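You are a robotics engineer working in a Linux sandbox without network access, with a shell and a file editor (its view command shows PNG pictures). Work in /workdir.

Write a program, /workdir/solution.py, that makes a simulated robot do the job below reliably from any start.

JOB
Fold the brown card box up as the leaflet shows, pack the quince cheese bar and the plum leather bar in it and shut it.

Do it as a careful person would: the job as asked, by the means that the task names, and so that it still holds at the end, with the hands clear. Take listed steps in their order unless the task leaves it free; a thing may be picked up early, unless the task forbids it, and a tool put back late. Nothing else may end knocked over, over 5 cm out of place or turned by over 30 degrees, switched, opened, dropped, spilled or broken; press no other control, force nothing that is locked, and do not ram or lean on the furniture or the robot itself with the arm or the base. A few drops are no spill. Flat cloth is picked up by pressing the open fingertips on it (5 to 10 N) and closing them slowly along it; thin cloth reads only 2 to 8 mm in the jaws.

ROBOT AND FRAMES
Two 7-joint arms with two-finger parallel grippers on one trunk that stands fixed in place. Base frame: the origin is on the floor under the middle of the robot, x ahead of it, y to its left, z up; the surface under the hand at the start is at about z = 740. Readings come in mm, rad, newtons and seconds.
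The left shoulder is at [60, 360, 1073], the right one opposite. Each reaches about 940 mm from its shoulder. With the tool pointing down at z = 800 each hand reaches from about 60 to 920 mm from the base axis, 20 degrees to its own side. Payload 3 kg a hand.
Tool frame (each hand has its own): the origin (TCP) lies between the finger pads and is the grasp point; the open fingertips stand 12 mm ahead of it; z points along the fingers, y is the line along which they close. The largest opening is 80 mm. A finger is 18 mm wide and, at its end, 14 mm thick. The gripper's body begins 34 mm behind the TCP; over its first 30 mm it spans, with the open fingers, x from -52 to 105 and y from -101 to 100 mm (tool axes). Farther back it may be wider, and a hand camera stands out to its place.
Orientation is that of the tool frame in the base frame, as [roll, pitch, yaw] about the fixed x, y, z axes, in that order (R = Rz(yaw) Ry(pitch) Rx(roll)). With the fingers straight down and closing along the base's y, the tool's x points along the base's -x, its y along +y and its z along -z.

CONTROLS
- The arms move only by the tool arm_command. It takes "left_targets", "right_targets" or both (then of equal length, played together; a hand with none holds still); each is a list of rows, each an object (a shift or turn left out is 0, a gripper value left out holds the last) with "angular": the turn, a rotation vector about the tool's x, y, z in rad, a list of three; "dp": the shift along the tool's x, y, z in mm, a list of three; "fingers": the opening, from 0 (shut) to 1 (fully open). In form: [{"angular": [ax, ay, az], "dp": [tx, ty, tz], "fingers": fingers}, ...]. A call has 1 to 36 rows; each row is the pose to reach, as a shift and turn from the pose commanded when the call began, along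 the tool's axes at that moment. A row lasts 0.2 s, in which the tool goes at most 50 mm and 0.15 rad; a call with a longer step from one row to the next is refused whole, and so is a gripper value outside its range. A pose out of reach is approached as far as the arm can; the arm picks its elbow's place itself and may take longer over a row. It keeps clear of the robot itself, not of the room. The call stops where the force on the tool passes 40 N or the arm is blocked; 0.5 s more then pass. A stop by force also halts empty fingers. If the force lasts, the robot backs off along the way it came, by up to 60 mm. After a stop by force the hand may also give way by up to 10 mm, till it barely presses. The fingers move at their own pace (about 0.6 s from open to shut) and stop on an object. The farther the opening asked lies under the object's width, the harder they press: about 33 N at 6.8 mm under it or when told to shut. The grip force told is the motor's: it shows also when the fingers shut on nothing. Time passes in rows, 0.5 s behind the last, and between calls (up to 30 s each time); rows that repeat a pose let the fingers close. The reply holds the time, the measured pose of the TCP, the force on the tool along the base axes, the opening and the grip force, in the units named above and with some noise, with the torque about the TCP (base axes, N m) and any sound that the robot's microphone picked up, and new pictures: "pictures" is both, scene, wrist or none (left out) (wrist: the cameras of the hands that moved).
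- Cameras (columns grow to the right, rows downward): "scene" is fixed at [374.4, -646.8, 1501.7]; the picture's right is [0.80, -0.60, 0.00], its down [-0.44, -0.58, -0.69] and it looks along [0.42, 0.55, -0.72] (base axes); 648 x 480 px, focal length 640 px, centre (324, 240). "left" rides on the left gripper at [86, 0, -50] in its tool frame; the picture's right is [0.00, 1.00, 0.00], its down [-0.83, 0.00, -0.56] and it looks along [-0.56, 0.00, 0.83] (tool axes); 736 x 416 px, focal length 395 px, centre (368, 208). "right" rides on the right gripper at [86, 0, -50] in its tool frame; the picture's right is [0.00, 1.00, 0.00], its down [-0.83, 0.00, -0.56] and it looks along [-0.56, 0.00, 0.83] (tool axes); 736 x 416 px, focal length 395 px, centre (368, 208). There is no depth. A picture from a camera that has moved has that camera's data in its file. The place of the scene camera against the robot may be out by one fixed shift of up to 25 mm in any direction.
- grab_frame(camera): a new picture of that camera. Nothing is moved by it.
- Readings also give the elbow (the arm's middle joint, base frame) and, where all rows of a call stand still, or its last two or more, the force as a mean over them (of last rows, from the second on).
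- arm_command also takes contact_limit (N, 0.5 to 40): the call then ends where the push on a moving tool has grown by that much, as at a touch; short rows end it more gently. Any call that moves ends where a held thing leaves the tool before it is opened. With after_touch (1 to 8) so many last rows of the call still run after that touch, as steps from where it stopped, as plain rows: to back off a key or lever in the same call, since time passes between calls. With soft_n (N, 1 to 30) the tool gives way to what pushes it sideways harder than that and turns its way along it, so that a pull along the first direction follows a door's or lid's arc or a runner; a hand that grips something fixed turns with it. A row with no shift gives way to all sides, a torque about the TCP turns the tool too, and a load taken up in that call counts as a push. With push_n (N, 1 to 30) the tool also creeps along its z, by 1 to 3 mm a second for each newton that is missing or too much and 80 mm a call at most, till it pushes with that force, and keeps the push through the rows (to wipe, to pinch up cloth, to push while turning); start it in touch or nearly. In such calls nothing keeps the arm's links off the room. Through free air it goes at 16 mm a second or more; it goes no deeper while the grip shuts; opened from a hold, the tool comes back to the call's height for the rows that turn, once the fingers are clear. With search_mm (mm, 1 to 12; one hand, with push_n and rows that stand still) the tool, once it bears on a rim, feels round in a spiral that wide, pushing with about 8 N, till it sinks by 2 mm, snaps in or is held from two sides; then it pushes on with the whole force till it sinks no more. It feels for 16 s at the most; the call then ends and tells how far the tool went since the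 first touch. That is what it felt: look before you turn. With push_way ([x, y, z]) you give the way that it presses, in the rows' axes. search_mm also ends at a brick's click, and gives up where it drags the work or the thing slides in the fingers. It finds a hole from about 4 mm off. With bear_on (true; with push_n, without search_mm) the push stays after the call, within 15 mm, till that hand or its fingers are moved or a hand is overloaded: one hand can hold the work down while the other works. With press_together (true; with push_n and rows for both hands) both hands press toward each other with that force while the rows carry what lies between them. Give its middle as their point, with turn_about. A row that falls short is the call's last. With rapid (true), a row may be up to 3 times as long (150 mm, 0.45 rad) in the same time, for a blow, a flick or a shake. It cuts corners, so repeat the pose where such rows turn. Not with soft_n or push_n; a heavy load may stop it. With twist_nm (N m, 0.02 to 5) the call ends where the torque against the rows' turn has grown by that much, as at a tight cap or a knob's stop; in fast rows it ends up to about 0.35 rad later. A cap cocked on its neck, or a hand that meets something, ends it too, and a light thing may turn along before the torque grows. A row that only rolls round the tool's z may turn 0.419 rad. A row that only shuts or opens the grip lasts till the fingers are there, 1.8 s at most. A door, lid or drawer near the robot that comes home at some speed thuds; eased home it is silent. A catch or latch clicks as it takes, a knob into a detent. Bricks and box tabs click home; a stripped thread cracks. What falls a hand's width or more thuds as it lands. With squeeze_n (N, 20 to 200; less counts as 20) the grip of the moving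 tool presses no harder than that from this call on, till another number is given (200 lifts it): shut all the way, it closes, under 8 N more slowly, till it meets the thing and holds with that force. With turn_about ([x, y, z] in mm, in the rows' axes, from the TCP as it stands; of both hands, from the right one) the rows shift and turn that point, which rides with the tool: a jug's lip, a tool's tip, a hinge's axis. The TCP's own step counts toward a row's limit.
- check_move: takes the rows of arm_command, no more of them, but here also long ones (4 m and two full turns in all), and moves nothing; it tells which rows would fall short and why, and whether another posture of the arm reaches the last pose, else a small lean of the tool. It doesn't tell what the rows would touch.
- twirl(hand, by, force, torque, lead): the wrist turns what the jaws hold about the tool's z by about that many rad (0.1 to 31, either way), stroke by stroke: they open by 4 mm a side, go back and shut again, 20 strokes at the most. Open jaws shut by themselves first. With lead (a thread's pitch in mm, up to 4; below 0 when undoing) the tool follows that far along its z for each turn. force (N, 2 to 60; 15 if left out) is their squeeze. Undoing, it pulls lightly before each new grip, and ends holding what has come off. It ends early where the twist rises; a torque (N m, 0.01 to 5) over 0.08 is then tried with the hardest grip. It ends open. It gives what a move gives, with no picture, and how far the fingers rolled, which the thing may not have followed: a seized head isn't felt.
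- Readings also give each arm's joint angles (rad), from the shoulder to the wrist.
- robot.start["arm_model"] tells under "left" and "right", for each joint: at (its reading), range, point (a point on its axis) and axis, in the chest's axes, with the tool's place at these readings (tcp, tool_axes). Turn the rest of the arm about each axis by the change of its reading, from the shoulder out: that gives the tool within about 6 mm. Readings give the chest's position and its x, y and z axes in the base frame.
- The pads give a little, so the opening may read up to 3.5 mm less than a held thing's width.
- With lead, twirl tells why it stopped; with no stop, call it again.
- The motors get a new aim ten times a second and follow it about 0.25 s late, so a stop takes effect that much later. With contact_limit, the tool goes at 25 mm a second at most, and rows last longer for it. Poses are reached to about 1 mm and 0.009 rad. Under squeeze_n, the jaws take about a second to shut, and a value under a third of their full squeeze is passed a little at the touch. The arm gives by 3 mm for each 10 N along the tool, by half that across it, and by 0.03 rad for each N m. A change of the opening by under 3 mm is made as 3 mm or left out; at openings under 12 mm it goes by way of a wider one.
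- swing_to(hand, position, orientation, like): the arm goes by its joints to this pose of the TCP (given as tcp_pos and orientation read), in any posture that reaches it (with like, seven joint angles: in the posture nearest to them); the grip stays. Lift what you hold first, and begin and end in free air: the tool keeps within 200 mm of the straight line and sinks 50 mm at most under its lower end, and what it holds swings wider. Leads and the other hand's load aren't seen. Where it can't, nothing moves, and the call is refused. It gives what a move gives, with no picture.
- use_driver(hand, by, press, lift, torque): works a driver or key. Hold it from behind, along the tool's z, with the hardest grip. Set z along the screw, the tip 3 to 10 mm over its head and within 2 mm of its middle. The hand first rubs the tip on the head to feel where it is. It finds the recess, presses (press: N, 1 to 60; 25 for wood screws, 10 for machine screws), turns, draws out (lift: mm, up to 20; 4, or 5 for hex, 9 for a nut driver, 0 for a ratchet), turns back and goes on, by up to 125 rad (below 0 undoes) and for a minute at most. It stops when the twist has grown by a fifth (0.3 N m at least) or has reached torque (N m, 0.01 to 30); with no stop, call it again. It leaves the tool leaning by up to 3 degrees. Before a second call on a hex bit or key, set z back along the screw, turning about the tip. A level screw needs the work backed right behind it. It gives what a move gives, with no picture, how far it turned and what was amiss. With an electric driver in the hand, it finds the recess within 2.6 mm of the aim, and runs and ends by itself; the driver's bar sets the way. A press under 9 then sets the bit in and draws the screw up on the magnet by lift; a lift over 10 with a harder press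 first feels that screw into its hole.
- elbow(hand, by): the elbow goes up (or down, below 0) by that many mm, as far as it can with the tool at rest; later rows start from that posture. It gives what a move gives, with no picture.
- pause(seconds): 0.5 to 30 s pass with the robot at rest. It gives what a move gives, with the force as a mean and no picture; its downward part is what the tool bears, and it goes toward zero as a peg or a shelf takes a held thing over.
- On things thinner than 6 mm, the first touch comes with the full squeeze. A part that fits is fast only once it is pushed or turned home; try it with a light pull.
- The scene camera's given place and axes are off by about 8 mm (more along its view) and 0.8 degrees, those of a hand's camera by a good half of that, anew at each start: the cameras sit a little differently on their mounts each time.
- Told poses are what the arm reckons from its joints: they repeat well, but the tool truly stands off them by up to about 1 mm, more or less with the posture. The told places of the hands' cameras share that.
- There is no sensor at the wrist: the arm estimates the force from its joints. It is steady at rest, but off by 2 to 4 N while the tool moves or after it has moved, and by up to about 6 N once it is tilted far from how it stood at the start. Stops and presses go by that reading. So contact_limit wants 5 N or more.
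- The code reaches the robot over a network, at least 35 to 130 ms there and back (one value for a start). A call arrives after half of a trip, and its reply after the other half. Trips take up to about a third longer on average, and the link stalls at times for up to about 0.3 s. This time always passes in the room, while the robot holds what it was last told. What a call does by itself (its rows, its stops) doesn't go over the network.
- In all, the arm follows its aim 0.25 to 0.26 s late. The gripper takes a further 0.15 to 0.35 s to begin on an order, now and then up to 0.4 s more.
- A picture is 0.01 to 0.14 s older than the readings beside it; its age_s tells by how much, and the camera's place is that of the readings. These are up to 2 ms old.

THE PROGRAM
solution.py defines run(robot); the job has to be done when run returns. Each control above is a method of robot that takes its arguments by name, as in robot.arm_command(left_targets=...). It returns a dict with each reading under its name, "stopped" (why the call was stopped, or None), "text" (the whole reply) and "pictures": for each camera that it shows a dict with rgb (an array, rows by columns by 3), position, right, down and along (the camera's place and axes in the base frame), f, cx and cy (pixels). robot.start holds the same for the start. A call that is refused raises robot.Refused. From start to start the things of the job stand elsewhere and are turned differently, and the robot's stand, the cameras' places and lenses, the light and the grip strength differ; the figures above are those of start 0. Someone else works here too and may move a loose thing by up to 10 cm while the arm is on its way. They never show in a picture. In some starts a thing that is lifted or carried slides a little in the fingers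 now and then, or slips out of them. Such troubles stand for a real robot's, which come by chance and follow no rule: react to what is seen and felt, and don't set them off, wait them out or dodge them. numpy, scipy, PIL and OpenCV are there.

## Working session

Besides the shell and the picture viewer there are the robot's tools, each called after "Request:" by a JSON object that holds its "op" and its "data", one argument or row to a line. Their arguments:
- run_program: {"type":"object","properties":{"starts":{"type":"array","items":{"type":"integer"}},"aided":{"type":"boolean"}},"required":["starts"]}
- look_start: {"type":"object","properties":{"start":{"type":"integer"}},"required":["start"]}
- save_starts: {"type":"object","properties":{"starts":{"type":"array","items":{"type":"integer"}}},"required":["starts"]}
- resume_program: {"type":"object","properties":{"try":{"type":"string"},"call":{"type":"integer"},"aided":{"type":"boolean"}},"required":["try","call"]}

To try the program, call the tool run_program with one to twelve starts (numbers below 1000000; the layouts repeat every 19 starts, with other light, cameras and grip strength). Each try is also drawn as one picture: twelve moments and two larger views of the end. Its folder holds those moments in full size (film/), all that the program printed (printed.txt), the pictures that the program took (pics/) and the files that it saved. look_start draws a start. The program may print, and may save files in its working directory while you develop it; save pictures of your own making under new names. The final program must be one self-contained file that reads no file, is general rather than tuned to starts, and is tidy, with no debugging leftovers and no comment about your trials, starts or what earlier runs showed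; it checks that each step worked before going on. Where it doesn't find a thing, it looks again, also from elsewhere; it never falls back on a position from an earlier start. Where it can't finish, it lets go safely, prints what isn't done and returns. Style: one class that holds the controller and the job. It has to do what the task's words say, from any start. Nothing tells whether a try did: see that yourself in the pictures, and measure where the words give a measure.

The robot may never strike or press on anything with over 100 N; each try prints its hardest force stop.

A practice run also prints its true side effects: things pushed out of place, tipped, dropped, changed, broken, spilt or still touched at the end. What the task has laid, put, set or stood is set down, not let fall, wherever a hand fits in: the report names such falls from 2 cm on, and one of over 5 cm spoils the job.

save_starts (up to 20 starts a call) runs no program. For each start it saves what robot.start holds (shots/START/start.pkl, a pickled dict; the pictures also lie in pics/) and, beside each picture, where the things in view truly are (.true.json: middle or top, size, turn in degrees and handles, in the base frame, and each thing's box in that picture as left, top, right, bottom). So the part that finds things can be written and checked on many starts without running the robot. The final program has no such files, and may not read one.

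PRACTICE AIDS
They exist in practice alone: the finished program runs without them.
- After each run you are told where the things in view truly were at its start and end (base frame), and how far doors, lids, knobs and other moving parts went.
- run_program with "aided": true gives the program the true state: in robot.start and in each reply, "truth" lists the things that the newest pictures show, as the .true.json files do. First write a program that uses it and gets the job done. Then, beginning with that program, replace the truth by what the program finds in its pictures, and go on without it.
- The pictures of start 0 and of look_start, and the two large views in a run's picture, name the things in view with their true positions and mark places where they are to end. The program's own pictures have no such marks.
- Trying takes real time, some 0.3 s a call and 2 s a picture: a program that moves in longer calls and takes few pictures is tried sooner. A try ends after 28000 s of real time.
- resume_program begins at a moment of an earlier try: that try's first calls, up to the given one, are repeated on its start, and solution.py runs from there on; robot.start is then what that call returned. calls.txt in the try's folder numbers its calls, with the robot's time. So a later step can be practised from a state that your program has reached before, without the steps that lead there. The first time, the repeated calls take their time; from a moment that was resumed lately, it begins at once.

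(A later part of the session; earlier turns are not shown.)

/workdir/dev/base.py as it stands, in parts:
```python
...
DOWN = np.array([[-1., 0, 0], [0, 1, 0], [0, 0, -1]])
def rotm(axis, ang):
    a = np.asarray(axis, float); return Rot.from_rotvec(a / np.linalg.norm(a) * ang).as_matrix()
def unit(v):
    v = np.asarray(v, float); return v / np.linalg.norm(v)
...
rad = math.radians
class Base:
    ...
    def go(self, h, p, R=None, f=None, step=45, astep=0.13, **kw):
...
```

Request:
{"op": "run_program", "data": {
  "starts": [8],
  "aided": true
}}

```text
start 8: the program ran to its end; ended at 11 s after 6 calls; force stops 0; side effects: none; picture: runs/002_start8/film.png
truly, at the start (base frame, mm): brown card box middle [699.0, -194.0, 741.0], turned 180.0 degrees; quince cheese bar middle [585.0, 156.0, 750.0], turned 87.0 degrees; brown card box inside top [699.0, -196.0, 743.0], turned 180.0 degrees; plum leather bar middle [702.0, 111.0, 750.0], turned 79.0 degrees; brown card box right side middle [584.0, -194.0, 741.0], turned to 0.0 degrees (shut 90.0, open 0.0); brown card box right back ear middle [583.0, -304.0, 741.0], turned to 0.0 degrees (shut 90.0, open 0.0); brown card box back wall middle [699.0, -305.0, 741.0], turned to -0.0 degrees (shut 90.0, open 0.0); brown card box right front ear middle [585.0, -81.0, 741.0], turned to -0.0 degrees (shut 90.0, open 0.0); brown card box right lid wing middle [592.0, -413.0, 741.0], turned to 0.0 degrees (shut 90.0, open 0.0); brown card box front wall middle [700.0, -84.0, 741.0], turned to -0.0 degrees (shut 90.0, open 0.0); brown card box lid middle [698.0, -411.0, 741.0], turned to 0.0 degrees (shut 90.0, open 0.0); brown card box wall top middle [700.0, -56.0, 741.0], turned to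 -0.0 degrees (shut 90.0, open 0.0); brown card box left side middle [815.0, -195.0, 741.0], turned to 0.0 degrees (shut 90.0, open 0.0); brown card box left back ear middle [814.0, -305.0, 741.0], turned to 0.0 degrees (shut 90.0, open 0.0); brown card box inner wall middle [700.0, -29.0, 741.0], turned to 0.0 degrees (shut 90.0, open 0.0); brown card box left lid wing middle [804.0, -414.0, 741.0], turned to 0.0 degrees (shut 90.0, open 0.0)
truly, at the end (base frame, mm): brown card box middle [699.0, -194.0, 741.0], turned 180.0 degrees; quince cheese bar middle [585.0, 156.0, 750.0], turned 87.0 degrees; brown card box inside top [699.0, -196.0, 743.0], turned 180.0 degrees; plum leather bar middle [702.0, 111.0, 750.0], turned 79.0 degrees; brown card box front wall middle [700.0, -84.0, 741.0], turned to -0.0 degrees (shut 90.0, open 0.0); brown card box right side middle [584.0, -194.0, 741.0], turned to 0.0 degrees (shut 90.0, open 0.0); brown card box wall top middle [700.0, -56.0, 741.0], turned to -0.0 degrees (shut 90.0, open 0.0); brown card box right front ear middle [585.0, -81.0, 741.0], turned to -0.0 degrees (shut 90.0, open 0.0); brown card box inner wall middle [700.0, -29.0, 741.0], turned to 0.0 degrees (shut 90.0, open 0.0); brown card box left side middle [815.0, -195.0, 741.0], turned to 0.0 degrees (shut 90.0, open 0.0); brown card box back wall middle [699.0, -305.0, 741.0], turned to -0.0 degrees (shut 90.0, open 0.0); brown card box left front ear middle [816.0, -83.0, 741.0], turned to -0.0 degrees (shut 90.0, open 0.0); brown card box right back ear middle [583.0, -304.0, 741.0], turned to 0.0 degrees (shut 90.0, open 0.0); brown card box left back ear middle [814.0, -305.0, 741.0], turned to 0.0 degrees (shut 90.0, open 0.0); brown card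 box lid middle [698.0, -411.0, 741.0], turned to 0.0 degrees (shut 90.0, open 0.0); brown card box right lid wing middle [592.0, -413.0, 741.0], turned to 0.0 degrees (shut 90.0, open 0.0)
truly, parts that move: brown card box right side turns from 90 (shut) to 0 (open) degrees: 0 at the start, 0 to 0 on the way, 0 at the end; brown card box right back ear turns from 90 (shut) to 0 (open) degrees: 0 at the start, 0 to 0 on the way, 0 at the end; brown card box back wall turns from 90 (shut) to 0 (open) degrees: -0 at the start, -0 to -0 on the way, -0 at the end; brown card box right front ear turns from 90 (shut) to 0 (open) degrees: -0 at the start, -0 to -0 on the way, -0 at the end; brown card box right lid wing turns from 90 (shut) to 0 (open) degrees: 0 at the start, 0 to 0 on the way, 0 at the end; brown card box front wall turns from 90 (shut) to 0 (open) degrees: -0 at the start, -0 to -0 on the way, -0 at the end; brown card box lid turns from 90 (shut) to 0 (open) degrees: 0 at the start, 0 to 0 on the way, 0 at the end; brown card box wall top turns from 90 (shut) to 0 (open) degrees: -0 at the start, -0 to -0 on the way, -0 at the end
brown card box front wall', 'centre': [700.0, -84.0, 741.0], 'moves': 'turns', 'axis': [1.0, -0.01, 0.0], 'pivot': [700.0, -108.0, 741.0], 'now': -0.0, 'shut_open': [90.0, 0.0]}, {'name': 'brown card box right side', 'centre': [584.0, -194.0, 741.0], 'moves': 'turns', 'axis': [0.01, 1.0, 0.0], 'pivot': [608.0, -194.0, 741.0], 'now': 0.0, 'shut_open': [90.0, 0.0]}, {'name': 'brown card box wall top', 'centre': [700.0, -56.0, 741.0], 'moves': 'turns', 'axis': [1.0, -0.01, 0.0], 'pivot': [700.0, -60.0, 741.0], 'now': -0.0, 'shut_open': [90.0, 0.0]}, {'name': 'brown card box right front ear', 'centre': [585.0, -81.0, 741.0], 'handles':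 [[589.0, -58.0, 741.0]], 'moves': 'turns', 'axis': [1.0, -0.01, 0.0], 'pivot': [584.0, -110.0, 741.0], 'now': -0.0, 'shut_open': [90.0, 0.0]}, {'name': 'brown card box inner wall', 'centre': [700.0, -29.0, 741.0], 'handles': [[701.0, -14.0, 741.0]], 'moves': 'turns', 'axis': [1.0, -0.01, 0.0], 'pivot': [700.0, -53.0, 741.0], 'now': 0.0, 'shut_open': [90.0, 0.0]}, {'name': 'brown card box left side', 'centre': [815.0, -195.0, 741.0], 'moves': 'turns', 'axis': [-0.01, -1.0, 0.0], 'pivot': [791.0, -195.0, 741.0], 'now': 0.0, 'shut_open': [90.0, 0.0]}, {'name': 'brown card box back wall', 'centre': [699.0, -305.0, 741.0], 'moves': 'turns', 'axis': [-1.0, 0.01, 0.0], 'pivot': [699.0, -281.0, 741.0], 'now': -0.0, 'shut_open': [90.0, 0.0]}, {'name': 'brown card box left front ear', 'centre': [816.0, -83.0, 741.0], 'handles': [[806.0, -60.0, 741.0]], 'moves': 'turns', 'axis': [1.0, -0.01, 0.0], 'pivot': [816.0, -112.0, 741.0], 'now': -0.0, 'shut_open': [90.0, 0.0]}, {'name': 'brown card box right back ear', 'centre': [583.0, -304.0, 741.0], 'handles': [[587.0, -324.0, 741.0]], 'moves': 'turns', 'axis': [-1.0, 0.01, 0.0], 'pivot': [583.0, -277.0, 741.0], 'now': 0.0, 'shut_open': [90.0, 0.0]}, {'name': 'brown card box left back ear', 'centre': [814.0, -305.0, 741.0], 'handles': [[804.0, -326.0, 741.0]], 'moves': 'turns', 'axis': [-1.0, 0.01, 0.0], 'pivot': [815.0, -278.0, 741.0], 'now': 0.0, 'shut_open': [90.0, 0.0]}, {'name': 'brown card box lid', 'centre': [698.0, -411.0, 741.0], 'moves': 'turns', 'axis': [-1.0, 0.01, 0.0], 'pivot': [699.0, -329.0, 741.0], 'now': 0.0, 'shut_open': [90.0, 0.0]}, {'name': 'brown card box right lid wing', 'centre': [592.0, -413.0, 741.0], 'handles': [[579.0, -424.0, 741.0]], 'moves': 'turns', 'axis': [0.01, 1.0, 0.0], 'pivot': [611.0, -410.0, 741.0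], 'now': 0.0, 'shut_open': [90.0, 0.0]}], 'pictures': {}}
```

```bash
cd /workdir; ls -R runs/002_start8; cat runs/002_start8/calls.txt | cut -c1-300; cut -c1-900 runs/002_start8/printed.txt | head -100
```

```text
runs/002_start8:
calls.txt
film
film.png
pics
printed.txt
solution.py

runs/002_start8/film:
00_0s.png
01_0s.png
02_6s.png
03_6s.png
04_6s.png
05_6s.png
06_10s.png
07_10s.png
08_10s.png
09_10s.png
10_11s.png
11_11s.png

runs/002_start8/pics:
000_left.json
000_left.png
000_right.json
000_right.png
000_scene.json
000_scene.png
002_right.json
002_right.png
003_right.json
003_right.png
005_right.json
005_right.png
006_right.json
006_right.png
006_scene.json
006_scene.png
1 1.4 s arm_command
2 4.2 s arm_command
3 5.5 s arm_command
4 7.9 s arm_command
5 10.5 s arm_command
6 10.6 s check_move
['Refused', '__class__', '__delattr__', '__dict__', '__dir__', '__doc__', '__eq__', '__firstlineno__', '__format__', '__ge__', '__getattr__', '__getattribute__', '__getstate__', '__gt__', '__hash__', '__init__', '__init_subclass__', '__le__', '__lt__', '__module__', '__ne__', '__new__', '__reduce__', '__reduce_ex__', '__repr__', '__setattr__', '__sizeof__', '__static_attributes__', '__str__', '__subclasshook__', '__weakref__', '_answer', '_n', 'start']
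[ 838.9477984  -130.         1079.78224235] time_s: 4.2
left_tcp_pos: [499.8, 399.7, 1100.0]
left_orientation: [-3.141, 0.0, -3.14]
left_ft_force: [0.4, 0.4, -0.4]
left_ft_torque: [0.0, 0.1, 0.12]
left_opening: 79.9
left_finger_force: 0.1
left_joint angles: [0.0, -0.344, -0.084, 2.358, -0.031, 1.126, -0.063]
left_elbow: [31.1, 367.0, 1397.9]
right_tcp_pos: [839.4, -131.5, 1080.6]
right_orientation: [3.14, 0.422, 3.14]
right_ft_force: [-0.2, 1.2, 0.9]
right_ft_torque: [-0.1, 0.18, -0.12]
right_opening: 79.9
right_finger_force: 0.1
right_joint angles: [0.271, 0.661, 0.051, 1.211, -0.201, 0.873, 0.405]
right_elbow: [309.1, -287.0, 1272.1]
right joints allow a turn about the tool's z of: [1.92, -4.189]
chest position: [-0.2, 0.1, 1073.1]
chest axes: [[1.0, 0.0, 0.0], [0.0, 1.0, 0.0], [0.0, 0.0, 1.0]]
[ 948.9477984   -40.         1019.78224235] time_s: 5.5
left_tcp_pos: [499.9, 399.9, 1100.0]
left_orientation: [-3.141, 0.0, -3.14]
left_ft_force: [-0.5, -1.0, 0.2]
left_ft_torque: [0.06, -0.1, 0.05]
left_opening: 79.9
left_finger_force: 0.1
left_joint angles: [0.0, -0.344, -0.084, 2.358, -0.031, 1.126, -0.063]
left_elbow: [31.1, 367.0, 1397.9]
right_tcp_pos: [885.8, -92.7, 1054.0]
right_orientation: [3.14, 0.422, 3.14]
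right_ft_force: [-0.6, 1.1, -0.7]
right_ft_torque: [-0.16, -0.02, -0.08]
right_opening: 79.9
right_finger_force: 0.0
right_joint angles: [0.328, 1.112, 0.038, 0.489, -0.187, 1.143, 0.382]
right_elbow: [362.0, -253.9, 1138.9]
right hand out of reach, approached as far as the arm can: row 2 (row 2: the arm is stretched; short by 11.0 mm and 0.0 rad)
right joints allow a turn about the tool's z of: [1.745, -4.014]
chest position: [0.0, 0.1, 1073.1]
chest axes: [[1.0, 0.0001, -0.0002], [-0.0001, 1.0, 0.0], [0.0002, 0.0, 1.0]]
[ 948.9477984  -200.         1019.78224235] time_s: 7.9
left_tcp_pos: [499.9, 399.6, 1100.0]
left_orientation: [-3.141, 0.0, -3.14]
left_ft_force: [-0.7, -0.9, -0.9]
left_ft_torque: [-0.02, -0.09, -0.04]
left_opening: 79.9
left_finger_force: 0.1
left_joint angles: [0.0, -0.342, -0.084, 2.358, -0.031, 1.126, -0.063]
left_elbow: [31.1, 367.0, 1397.9]
right_tcp_pos: [886.1, -249.9, 1052.8]
right_orientation: [-3.141, 0.422, 3.14]
right_ft_force: [0.1, -0.7, 1.7]
right_ft_torque: [0.03, 0.09, 0.01]
right_opening: 79.9
right_finger_force: 0.0
right_joint angles: [0.157, 0.764, -0.024, 1.115, -0.056, 0.845, 0.173]
right_elbow: [335.0, -317.9, 1244.2]
right joints allow a turn about the tool's z of: [2.094, -4.014]
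chest position: [-0.2, 0.0, 1073.1]
chest axes: [[1.0, 0.0, 0.0], [0.0, 1.0, 0.0001], [0.0, -0.0001, 1.0]]
time_s: 10.5
left_tcp_pos: [499.9, 399.6, 1100.0]
left_orientation: [-3.141, 0.0, -3.14]
left_ft_force: [-1.4, -1.1, -0.7]
left_ft_torque: [0.04, -0.1, -0.04]
left_opening: 79.9
left_finger_force: 0.1
left_joint angles: [0.0, -0.342, -0.084, 2.358, -0.031, 1.126, -0.063]
left_elbow: [31.1, 367.0, 1397.9]
right_tcp_pos: [667.8, -151.7, 1033.3]
right_orientation: [-3.14, 0.004, -3.138]
right_ft_force: [0.6, 0.5, 0.5]
right_ft_torque: [-0.09, 0.24, -0.02]
right_opening: 79.9
right_finger_force: 0.0
right_joint angles: [0.291, 0.316, 0.044, 1.745, -0.017, 1.08, 0.339]
right_elbow: [228.0, -306.1, 1348.2]
right joints allow a turn about the tool's z of: [1.745, -4.538]
chest position: [-0.2, 0.1, 1073.1]
chest axes: [[1.0, 0.0, 0.0], [0.0, 1.0, 0.0], [0.0, 0.0, 1.0]]
[{"name": "brown card box", "centre": [699.0, -194.0, 741.0], "size": [183.0, 173.0, 3.0], "yaw": 180.0, "tilt": 0, "foot_top_z": [740.0, 743.0]}, {"name": "quince cheese bar", "centre": [585.0, 156.0, 750.0], "size": [110.0, 48.0, 20.0], "yaw": 87.0, "tilt": 0, "foot_top_z": [740.0, 760.0]}, {"name": "brown card box inside", "top": [699.0, -196.0, 743.0], "size": [156.0, 136.0], "yaw": 180.0}, {"name": "plum leather bar", "centre": [702.0, 111.0, 750.0], "size": [110.0, 48.0, 20.0], "yaw": 79.0, "tilt": 0, "foot_top_z": [740.0, 760.0]}, {"name": "brown card box front wall", "centre": [700.0, -84.0, 741.0], "moves": "turns", "axis": [1.0, -0.01, 0.0], "pivot": [700.0, -108.0, 741.0], "now": -0.0, "shut_open": [90.0, 0.0]}, {"name": "brown card box right side", "centre": [584.0, -194.0, 741.0], "moves": "turns", "axis": [0.01, 1.0, 0.0], "pivot": [608.0, -194.0, 741.0], "now": 0.0, "shut_
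{'stopped': None, 'text': 'right hand would fall short: row 2 (row 2: the arm is stretched; short by 231.0 mm and 0.0 rad; no clear posture reaches the last pose from here)', 'right hand would fall short': 'row 2 (row 2: the arm is stretched; short by 231.0 mm and 0.0 rad; no clear posture reaches the last pose from here)', 'truth': [{'name': 'brown card box', 'centre': [699.0, -194.0, 741.0], 'size': [183.0, 173.0, 3.0], 'yaw': 180.0, 'tilt': 0, 'foot_top_z': [740.0, 743.0]}, {'name': 'quince cheese bar', 'centre': [585.0, 156.0, 750.0], 'size': [110.0, 48.0, 20.0], 'yaw': 87.0, 'tilt': 0, 'foot_top_z': [740.0, 760.0]}, {'name': 'brown card box inside', 'top': [699.0, -196.0, 743.0], 'size': [156.0, 136.0], 'yaw': 180.0}, {'name': 'plum leather bar', 'centre': [702.0, 111.0, 750.0], 'size': [110.0, 48.0, 20.0], 'yaw': 79.0, 'tilt': 0, 'foot_top_z': [740.0, 760.0]}, {'name': 'brown card 
```

View /workdir/runs/002_start8/film.png

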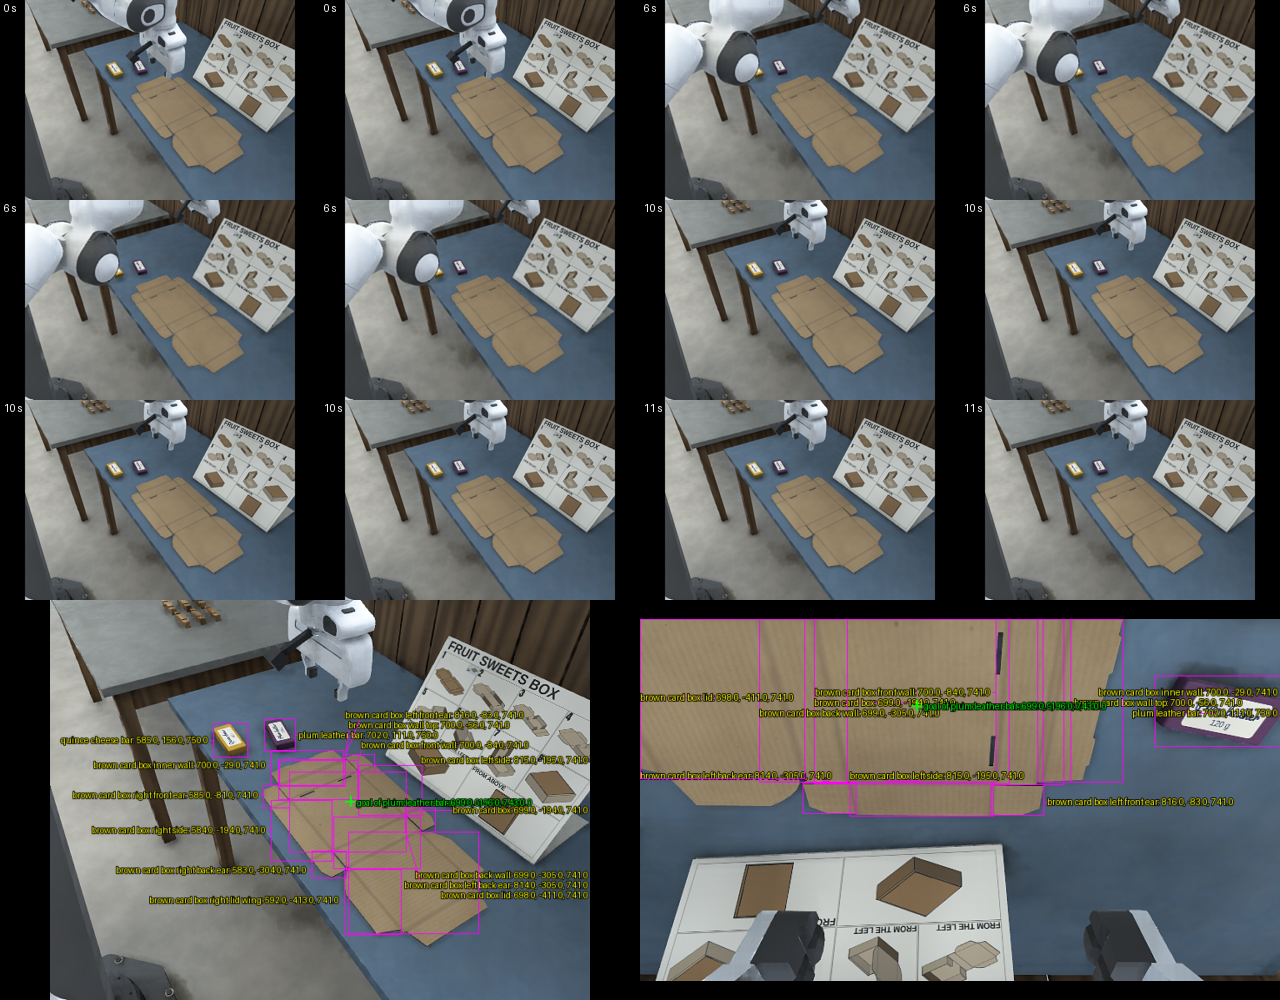

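```bash
cd /workdir; python3 -c "
from PIL import Image
W=Image.new('RGB',(1472,832*2))
for j,n in enumerate(['003','005']):
    W.paste(Image.open(f'runs/002_start8/pics/{n}_right.png').rotate(180).resize((1472,832),Image.LANCZOS),(0,832*j))
W.save('pics/leaf.png')
"
```

```text
(no output)
```

View /workdir/pics/leaf.png

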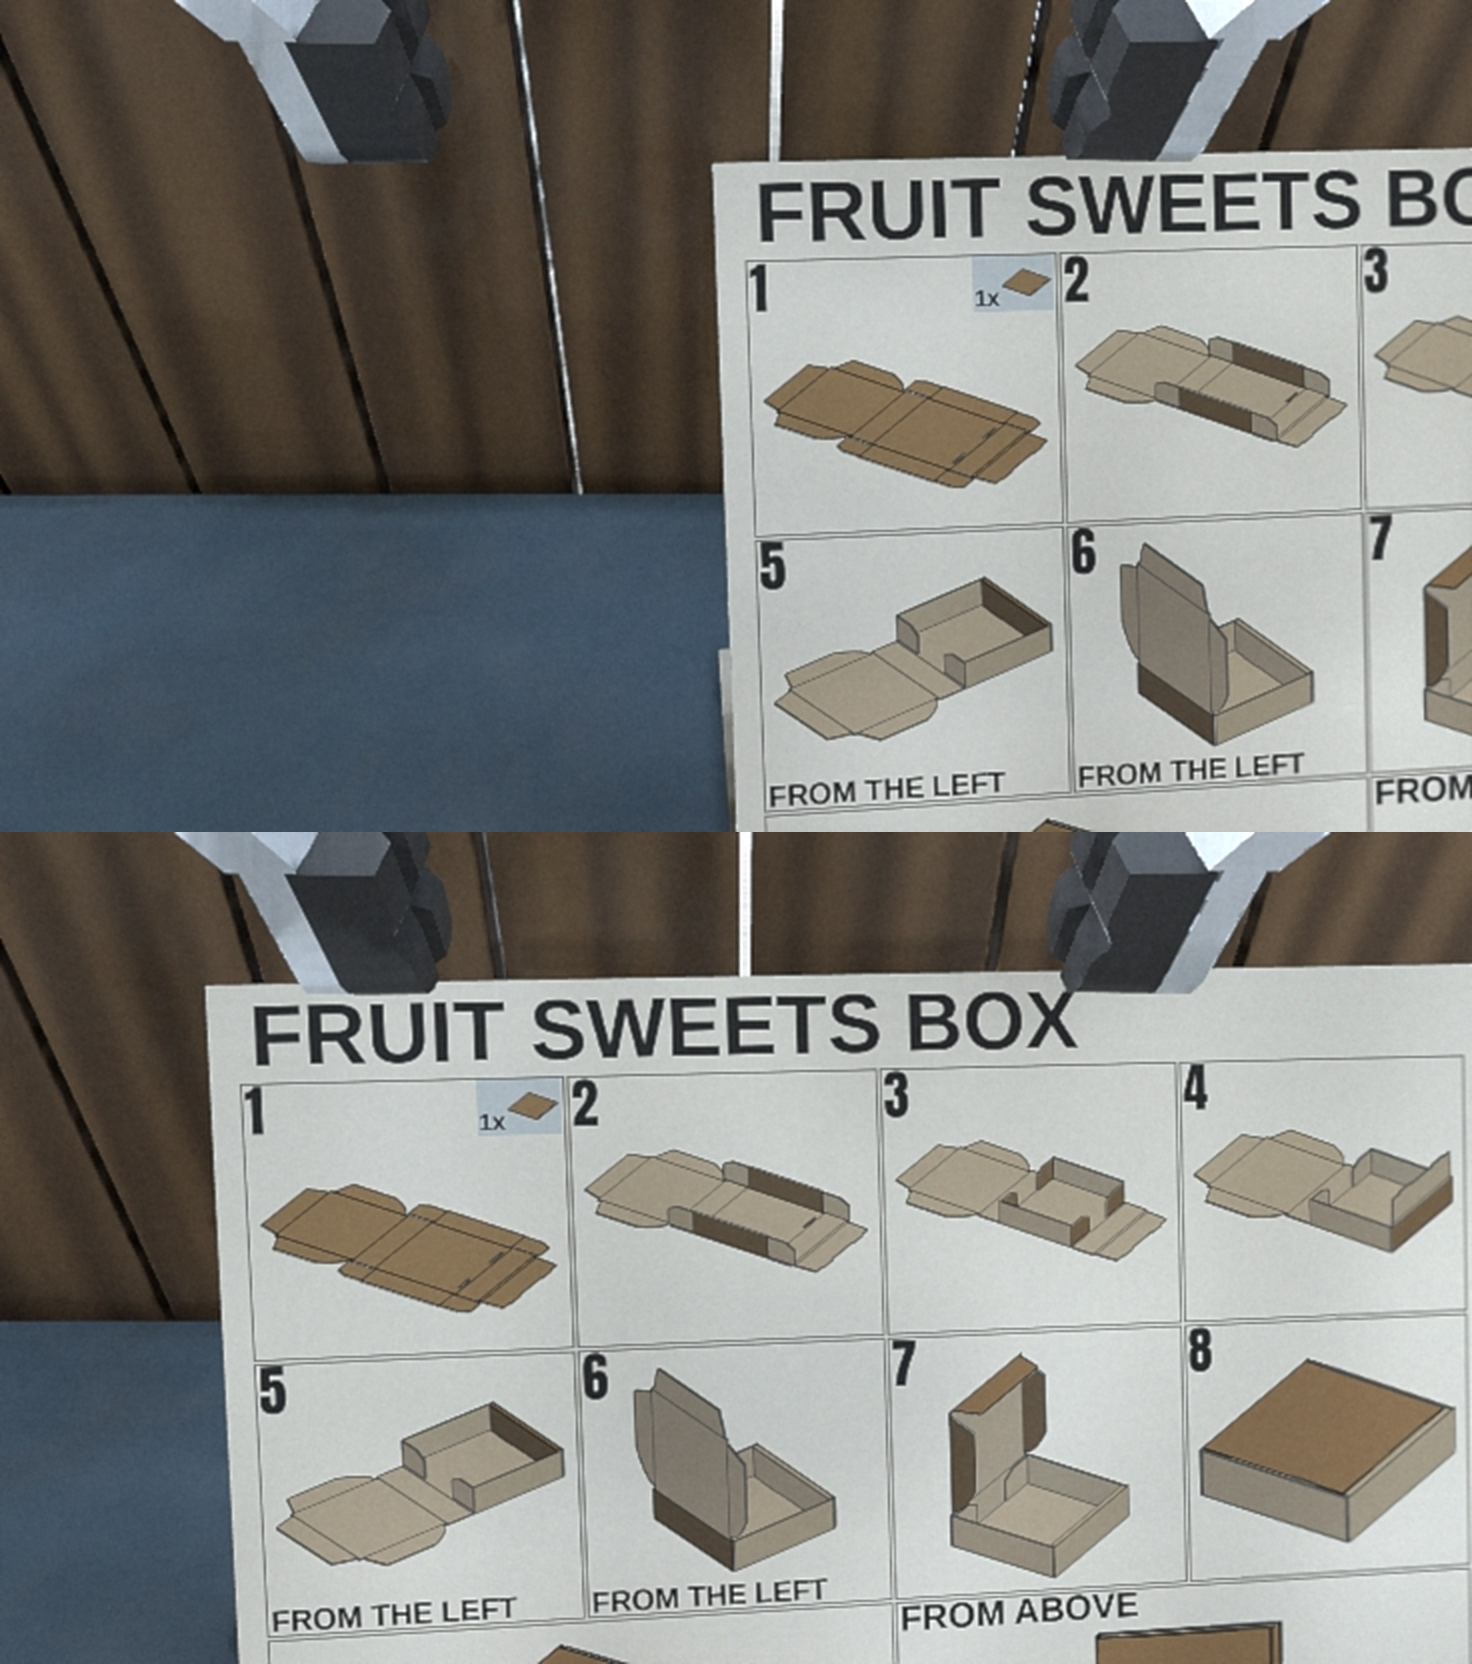

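```bash
cd /workdir; cat > dev/geo.py <<'EOF'
import json,pickle,numpy as np
from collections import defaultdict
acc=defaultdict(list)
for i in range(19):
    T={}
    for c in ['scene','left','right']:
        for t in json.load(open(f'shots/{i}/pics/000_{c}.true.json'))['things']: T[t['name']]=t
    b=T['brown card box']; c=np.array(b['centre']); a=np.radians(b['yaw']-180)
    if 'brown card box lid' in T:
        d=np.array(T['brown card box lid']['centre'])-np.array(T['brown card box inner wall']['centre']); a=np.arctan2(-d[1],-d[0])-np.pi/2
    R=np.array([[np.cos(a),-np.sin(a),0],[np.sin(a),np.cos(a),0],[0,0,1]])
    for n,t in T.items():
        if 'pivot' in t:
            acc[n].append(np.r_[R.T@(t['centre']-c),R.T@(t['pivot']-c),R.T@t['axis'],R.T@(t['handles'][0]-c) if 'handles' in t else [0,0,0]])
np.set_printoptions(precision=1,suppress=True,linewidth=200)
for n,v in acc.items(): print(f'{n[15:]:18s}',len(v),np.mean(v,0),np.std(v,0).max().round(1))
EOF
python3 dev/geo.py
cat dev/base.py > solution.py; cat >> solution.py <<'EOF'

def run(robot):
    b = Base(robot)
    def cam_pose(c, along, right):
        along = unit(along); right = unit(np.array(right, float)); down = np.cross(along, right)
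        Ct = np.column_stack([[0, 1, 0], [-0.8264, 0, -0.563], [-0.563, 0, 0.8264]])
        R = np.column_stack([right, down, along]) @ Ct.T
        return np.array(c) - R @ np.array([86, 0, -50.]), R
    b.go('left', [500, 400, 1100])
    for c in ([700, -250, 1120], [640, -100, 950], [760, -100, 950],[640, -380, 950], [760, -380, 950]):
        p, R = cam_pose(c, [0., 0, -1], [0, 1, 0])
        r = b.go('right', p, R, pictures='wrist')
        print(p, r['right_tcp_pos'])
    # look at the left hand with the right camera
    b.go('right', [550, -300, 1050], DOWN)
    p, R = cam_pose([550, -150, 1020], [0., 1, 0], [-1, 0, 0])
    print(p,R)
    b.go('right', p, R)
    print(b.r['text'])
    b.go('left', [550, 130, 960], DOWN, f=1)
    robot.grab_frame(camera='right')
    b.go('left', [550, 130, 960], rotm([0,0,1],rad(90))@DOWN, f=1)
    robot.grab_frame(camera='right')
    b.go('left', [550, 130, 960], f=0)
    r=robot.grab_frame(camera='right')
    print(r['text'])
    b.go('left', [550, 130, 960], rotm([0,0,1],rad(0))@DOWN, f=0)
    robot.grab_frame(camera='right')
EOF
```

```text
Traceback (most recent call last):
  File "/workdir/dev/geo.py", line 10, in <module>
    d=np.array(T['brown card box lid']['centre'])-np.array(T['brown card box inner wall']['centre']); a=np.arctan2(-d[1],-d[0])-np.pi/2
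                                                           ~^^^^^^^^^^^^^^^^^^^^^^^^^^^^^
KeyError: 'brown card box inner wall'
```

Request:
{"op": "run_program", "data": {
  "starts": [8],
  "aided": true
}}

```text
start 8: the program ran to its end; ended at 30 s after 16 calls; force stops 0; side effects: none; picture: runs/003_start8/film.png
truly, at the start (base frame, mm): brown card box middle [699.0, -194.0, 741.0], turned 180.0 degrees; quince cheese bar middle [585.0, 156.0, 750.0], turned 87.0 degrees; brown card box inside top [699.0, -196.0, 743.0], turned 180.0 degrees; plum leather bar middle [702.0, 111.0, 750.0], turned 79.0 degrees; brown card box right side middle [584.0, -194.0, 741.0], turned to 0.0 degrees (shut 90.0, open 0.0); brown card box right back ear middle [583.0, -304.0, 741.0], turned to 0.0 degrees (shut 90.0, open 0.0); brown card box back wall middle [699.0, -305.0, 741.0], turned to -0.0 degrees (shut 90.0, open 0.0); brown card box right front ear middle [585.0, -81.0, 741.0], turned to -0.0 degrees (shut 90.0, open 0.0); brown card box right lid wing middle [592.0, -413.0, 741.0], turned to 0.0 degrees (shut 90.0, open 0.0); brown card box front wall middle [700.0, -84.0, 741.0], turned to -0.0 degrees (shut 90.0, open 0.0); brown card box lid middle [698.0, -411.0, 741.0], turned to 0.0 degrees (shut 90.0, open 0.0); brown card box wall top middle [700.0, -56.0, 741.0], turned to -0.0 degrees (shut 90.0, open 0.0); brown card box left side middle [815.0, -195.0, 741.0], turned to 0.0 degrees (shut 90.0, open 0.0); brown card box left back ear middle [814.0, -305.0, 741.0], turned to 0.0 degrees (shut 90.0, open 0.0); brown card box inner wall middle [700.0, -29.0, 741.0], turned to 0.0 degrees (shut 90.0, open 0.0); brown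 card box left lid wing middle [804.0, -414.0, 741.0], turned to 0.0 degrees (shut 90.0, open 0.0)
truly, at the end (base frame, mm): brown card box middle [699.0, -194.0, 741.0], turned 180.0 degrees; quince cheese bar middle [585.0, 156.0, 750.0], turned 87.0 degrees; brown card box inside top [699.0, -196.0, 743.0], turned 180.0 degrees; plum leather bar middle [702.0, 111.0, 750.0], turned 79.0 degrees; brown card box right front ear middle [585.0, -81.0, 741.0], turned to -0.0 degrees (shut 90.0, open 0.0); brown card box inner wall middle [700.0, -29.0, 741.0], turned to 0.0 degrees (shut 90.0, open 0.0); brown card box wall top middle [700.0, -56.0, 741.0], turned to -0.0 degrees (shut 90.0, open 0.0); brown card box front wall middle [700.0, -84.0, 741.0], turned to -0.0 degrees (shut 90.0, open 0.0); brown card box right side middle [584.0, -194.0, 741.0], turned to 0.0 degrees (shut 90.0, open 0.0); brown card box left front ear middle [816.0, -83.0, 741.0], turned to -0.0 degrees (shut 90.0, open 0.0); brown card box right back ear middle [583.0, -304.0, 741.0], turned to 0.0 degrees (shut 90.0, open 0.0)
truly, parts that move: brown card box right side turns from 90 (shut) to 0 (open) degrees: 0 at the start, 0 to 0 on the way, 0 at the end; brown card box right back ear turns from 90 (shut) to 0 (open) degrees: 0 at the start, 0 to 0 on the way, 0 at the end; brown card box back wall turns from 90 (shut) to 0 (open) degrees: -0 at the start, -0 to -0 on the way, -0 at the end; brown card box right front ear turns from 90 (shut) to 0 (open) degrees: -0 at the start, -0 to -0 on the way, -0 at the end; brown card box right lid wing turns from 90 (shut) to 0 (open) degrees: 0 at the start, 0 to 0 on the way, 0 at the end; brown card box front wall turns from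 90 (shut) to 0 (open) degrees: -0 at the start, -0 to -0 on the way, -0 at the end; brown card box lid turns from 90 (shut) to 0 (open) degrees: 0 at the start, 0 to 0 on the way, 0 at the end; brown card box wall top turns from 90 (shut) to 0 (open) degrees: -0 at the start, -0 to -0 on the way, -0 at the end
[ 742.9204 -250.     1030.262 ] [723.1, -249.3, 1026.7]
[ 682.9204 -100.      860.262 ] [676.8, -99.0, 852.5]
[ 802.9204 -100.      860.262 ] [710.9, -99.0, 855.6]
[ 682.9204 -380.      860.262 ] [590.9, -379.8, 844.9]
[ 802.9204 -380.      860.262 ] [710.6, -379.1, 854.8]
[ 550.      -60.262  1062.9204] [[ 0.     -1.      0.    ]
 [-0.563   0.      0.8264]
 [-0.8264  0.     -0.563 ]]
time_s: 18.0
left_tcp_pos: [501.2, 399.0, 1099.8]
left_orientation: [-3.141, 0.0, -3.14]
left_ft_force: [-0.2, -1.7, -1.5]
left_ft_torque: [0.05, -0.02, -0.03]
left_opening: 79.9
left_finger_force: 0.1
left_joint angles: [0.002, -0.34, -0.082, 2.356, -0.03, 1.124, -0.061]
left_elbow: [32.1, 367.0, 1398.0]
right_tcp_pos: [441.9, -59.5, 1037.1]
right_orientation: [-3.002, 0.969, -1.457]
right_ft_force: [-0.2, -2.1, 0.9]
right_ft_torque: [0.26, -0.18, 0.05]
right_opening: 79.9
right_finger_force: 0.1
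right_joint angles: [1.676, -0.592, -1.101, 2.641, 0.941, 0.333, -1.953]
right_elbow: [148.0, -496.9, 1355.9]
right joints allow a turn about the tool's z of: [4.189, -3.142]
chest position: [-0.1, 0.2, 1073.1]
chest axes: [[1.0, 0.0, -0.0001], [0.0, 1.0, -0.0001], [0.0001, 0.0001, 1.0]]
taken
```

```bash
cd /workdir; ls runs/*/pics | tail -40
```

```text
000_right.json
000_right.png
000_scene.json
000_scene.png
002_right.json
002_right.png
003_right.json
003_right.png
005_right.json
005_right.png
006_right.json
006_right.png
006_scene.json
006_scene.png

runs/003_start8/pics:
000_left.json
000_left.png
000_right.json
000_right.png
000_scene.json
000_scene.png
002_right.json
002_right.png
003_right.json
003_right.png
005_right.json
005_right.png
006_right.json
006_right.png
007_right.json
007_right.png
013_right.json
013_right.png
015_right.json
015_right.png
018_right.json
018_right.png
020_right.json
020_right.png
```

```bash
cd /workdir; cat > dev/mont.py <<'EOF'
import sys
from PIL import Image, ImageDraw
# usage: mont.py out cols scale files...
out,cols,sc=sys.argv[1],int(sys.argv[2]),float(sys.argv[3]); fs=sys.argv[4:]
ims=[Image.open(f).convert('RGB') for f in fs]
ims=[i.resize((int(i.width*sc),int(i.height*sc)),Image.LANCZOS) for i in ims]
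w=max(i.width for i in ims); h=max(i.height for i in ims)
W=Image.new('RGB',(w*cols,h*((len(ims)+cols-1)//cols)))
for j,(im,f) in enumerate(zip(ims,fs)):
    ImageDraw.Draw(im).text((3,3),f.split('/')[-1],fill=(255,255,0))
    W.paste(im,((j%cols)*w,(j//cols)*h))
W.save(out)
EOF
P=runs/003_start8/pics; python3 dev/mont.py pics/a.png 2 1 $P/002_right.png $P/003_right.png $P/005_right.png $P/007_right.png $P/013_right.png $P/015_right.png $P/018_right.png $P/020_right.png
sed -i "s/if 'brown card box lid' in T:/if 'brown card box lid' in T and 'brown card box inner wall' in T:/" dev/geo.py; python3 dev/geo.py
```

```text
right back ear     19 [-115.2 -110.3    0.  -116.   -83.4    0.    -1.    -0.     0.  -111.1 -130.9    0. ] 0.6
inner wall         12 [  0.1 165.    0.    0.3 141.2   0.    1.   -0.    0.    0.2 180.7   0. ] 0.5
right lid wing     19 [-105.4 -219.6    0.   -86.6 -216.6    0.    -0.     1.     0.  -118.8 -230.5    0. ] 0.8
back wall          19 [   0.1 -110.9    0.     0.1  -86.7    0.    -1.    -0.     0.     0.     0.     0. ] 0.5
left front ear     4 [115.6 112.2   0.  116.3  83.1   0.    1.    0.    0.  105.8 135.3   0. ] 0.5
wall top           15 [ -0.  138.    0.    0.1 134.6   0.    1.    0.    0.    0.    0.    0. ] 0.6
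right side         19 [-115.6   -0.2    0.   -91.4   -0.     0.    -0.     1.     0.     0.     0.     0. ] 0.5
lid                18 [   0.4 -216.2    0.     0.2 -134.7    0.    -1.    -0.     0.     0.     0.     0. ] 0.6
front wall         16 [  0.  110.6   0.    0.1  86.5   0.    1.    0.    0.    0.    0.    0. ] 0.4
lid flap           15 [   0.5 -317.4    0.     0.5 -297.6    0.    -1.    -0.     0.     0.6 -329.6    0. ] 1.0
left back ear      16 [ 115.6 -110.2    0.   116.4  -83.3    0.    -1.     0.     0.   106.  -130.7    0. ] 0.6
left lid wing      10 [ 106.1 -219.     0.    87.7 -216.2    0.     0.    -1.     0.   119.6 -230.1    0. ] 0.9
right front ear    17 [-115.5  112.3    0.  -116.2   83.1    0.     1.    -0.     0.  -111.3  135.1    0. ] 0.7
left side          13 [115.8  -0.1   0.   91.6  -0.    0.   -0.   -1.    0.    0.    0.    0. ] 0.6
```

View /workdir/pics/a.png

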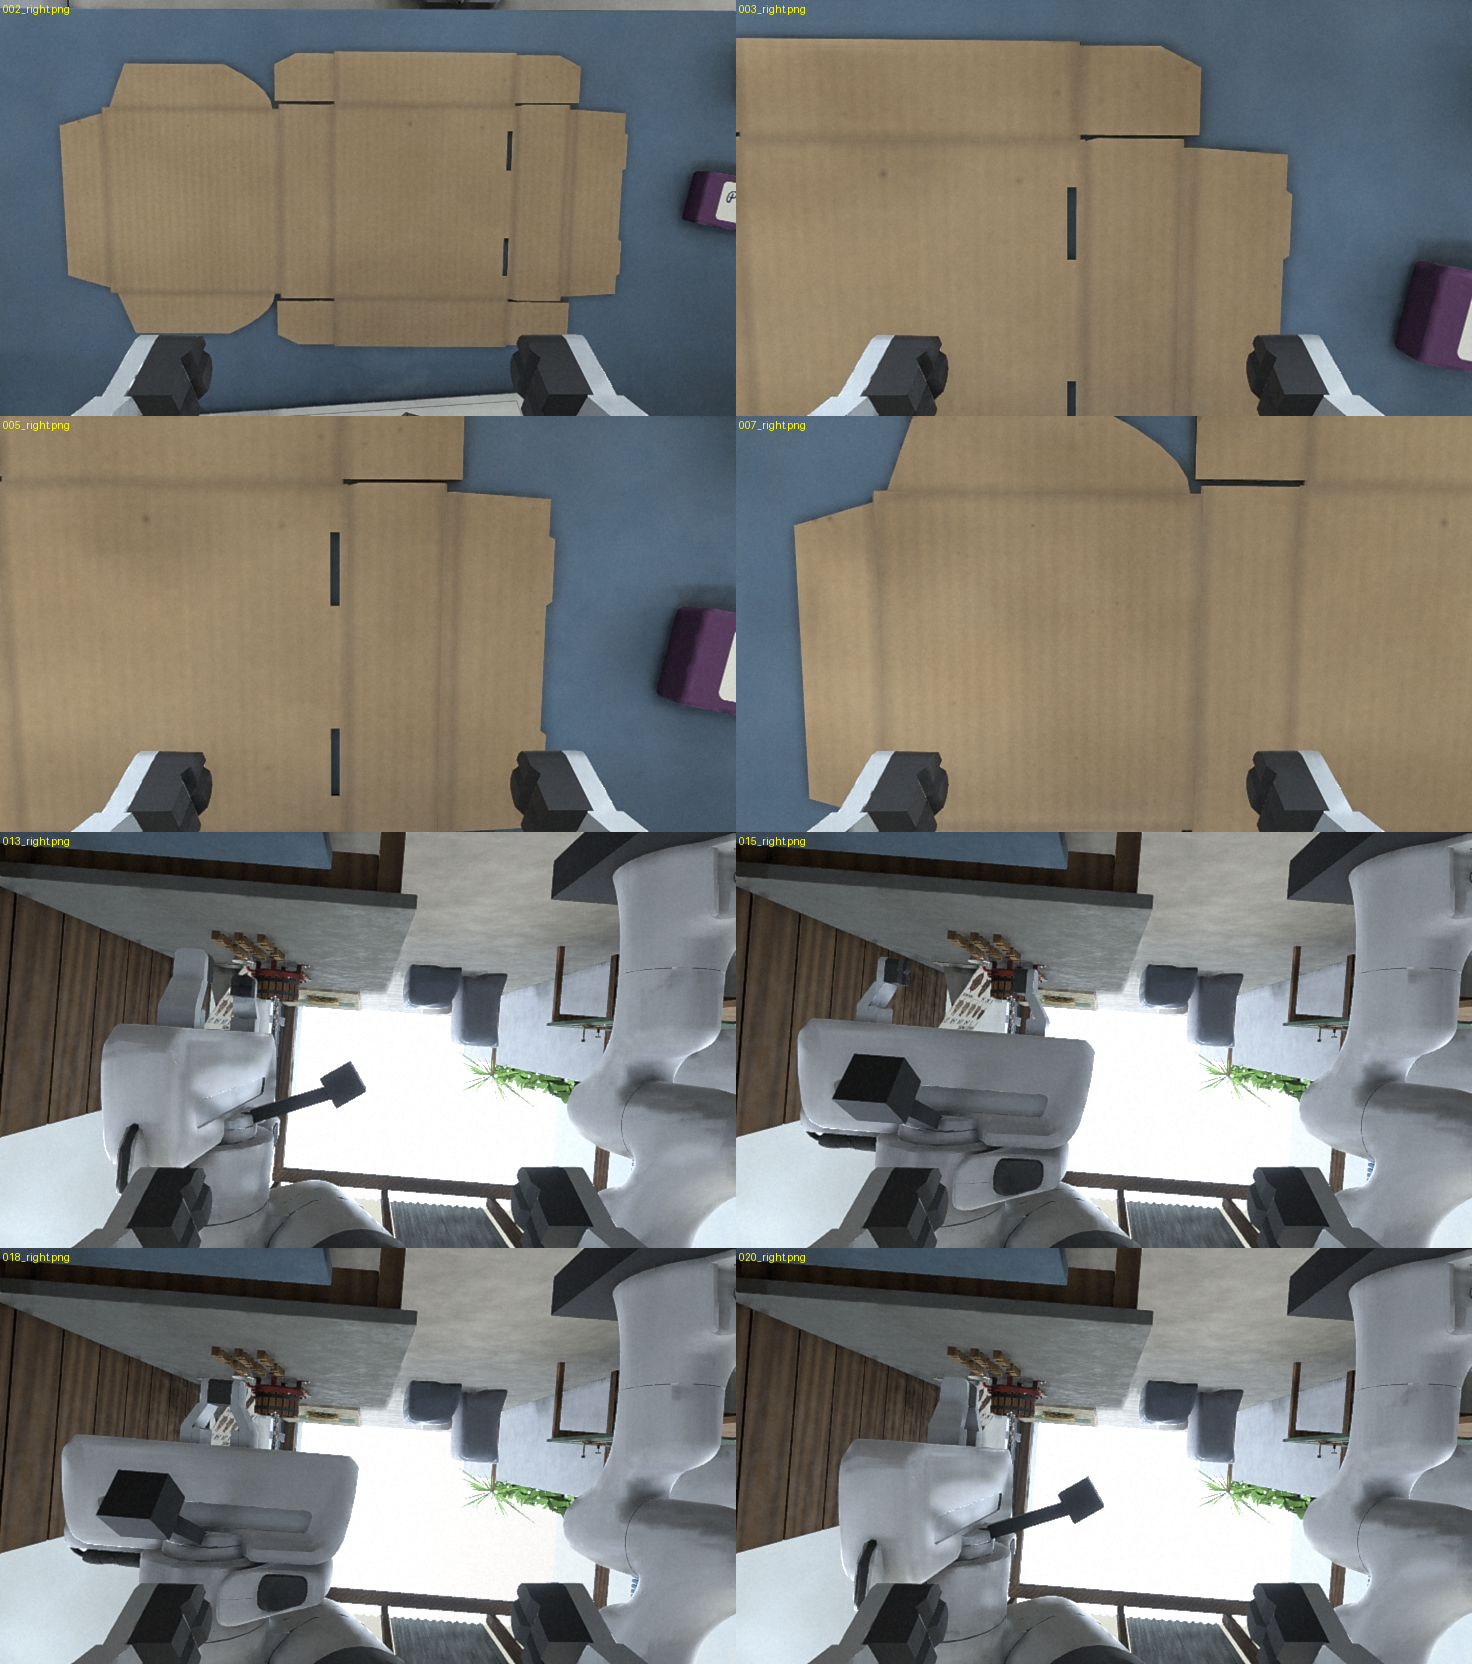

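```bash
cd /workdir; cat > dev/rect.py <<'EOF'
import json,pickle,numpy as np,cv2
def load(f):
    c=json.load(open(f.replace('.png','.json'))); c={k:np.array(v) if isinstance(v,list) else v for k,v in c.items()}
    c['rgb']=cv2.imread(f)[:,:,::-1].copy(); return c
def proj(c,P):
    d=P-c['position']; z=d@c['along']
    return np.stack([c['cx']+c['f']*(d@c['right'])/z, c['cy']+c['f']*(d@c['down'])/z],-1)
def rect(c,x0,x1,y0,y1,z,s):
    xs=np.arange(x1,x0,-s); ys=np.arange(y1,y0,-s)
    X,Y=np.meshgrid(xs,ys,indexing='ij'); uv=proj(c,np.stack([X,Y,X*0+z],-1)).astype(np.float32)-0.5
    return cv2.remap(c['rgb'],uv[...,0],uv[...,1],cv2.INTER_CUBIC)
if __name__=='__main__':
    T=[]
    for i in range(19):
        im=rect(load(f'shots/{i}/pics/000_scene.png'),400,1300,-800,600,740,3)
        for x in range(400,1300,100): cv2.line(im,(0,int((1300-x)/3)),(8,int((1300-x)/3)),(255,255,0))
        for y in range(-800,600,100): cv2.line(im,(int((600-y)/3),0),(int((600-y)/3),8 if y else 300),(255,255,0))
        cv2.line(im,(0,int((1300-550)/3)),(500,int((1300-550)/3)),(255,0,0))
        cv2.putText(im,str(i),(12,30),0,0.8,(0,255,0),2)
        T.append(im)
    T.append(T[0]*0)
    cv2.imwrite('pics/a.png',np.vstack([np.hstack(T[k:k+4]) for k in range(0,20,4)])[:,:,::-1])
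    c=load('runs/003_start8/pics/002_right.png')
    im=rect(c,699-160,699+160,-194-360,-194+210,743,1/3)
    for x in range(-150,160,10): cv2.line(im,(0,(160-x)*3),(12 if x%50 else 30,(160-x)*3),(255,255,0))
    for y in range(-350,210,10): cv2.line(im,((210-y)*3,0),((210-y)*3,12 if y%50 else 30),(255,255,0))
    cv2.imwrite('pics/b.png',im[:,:,::-1])
EOF
python3 dev/rect.py
```

```text
(no output)
```

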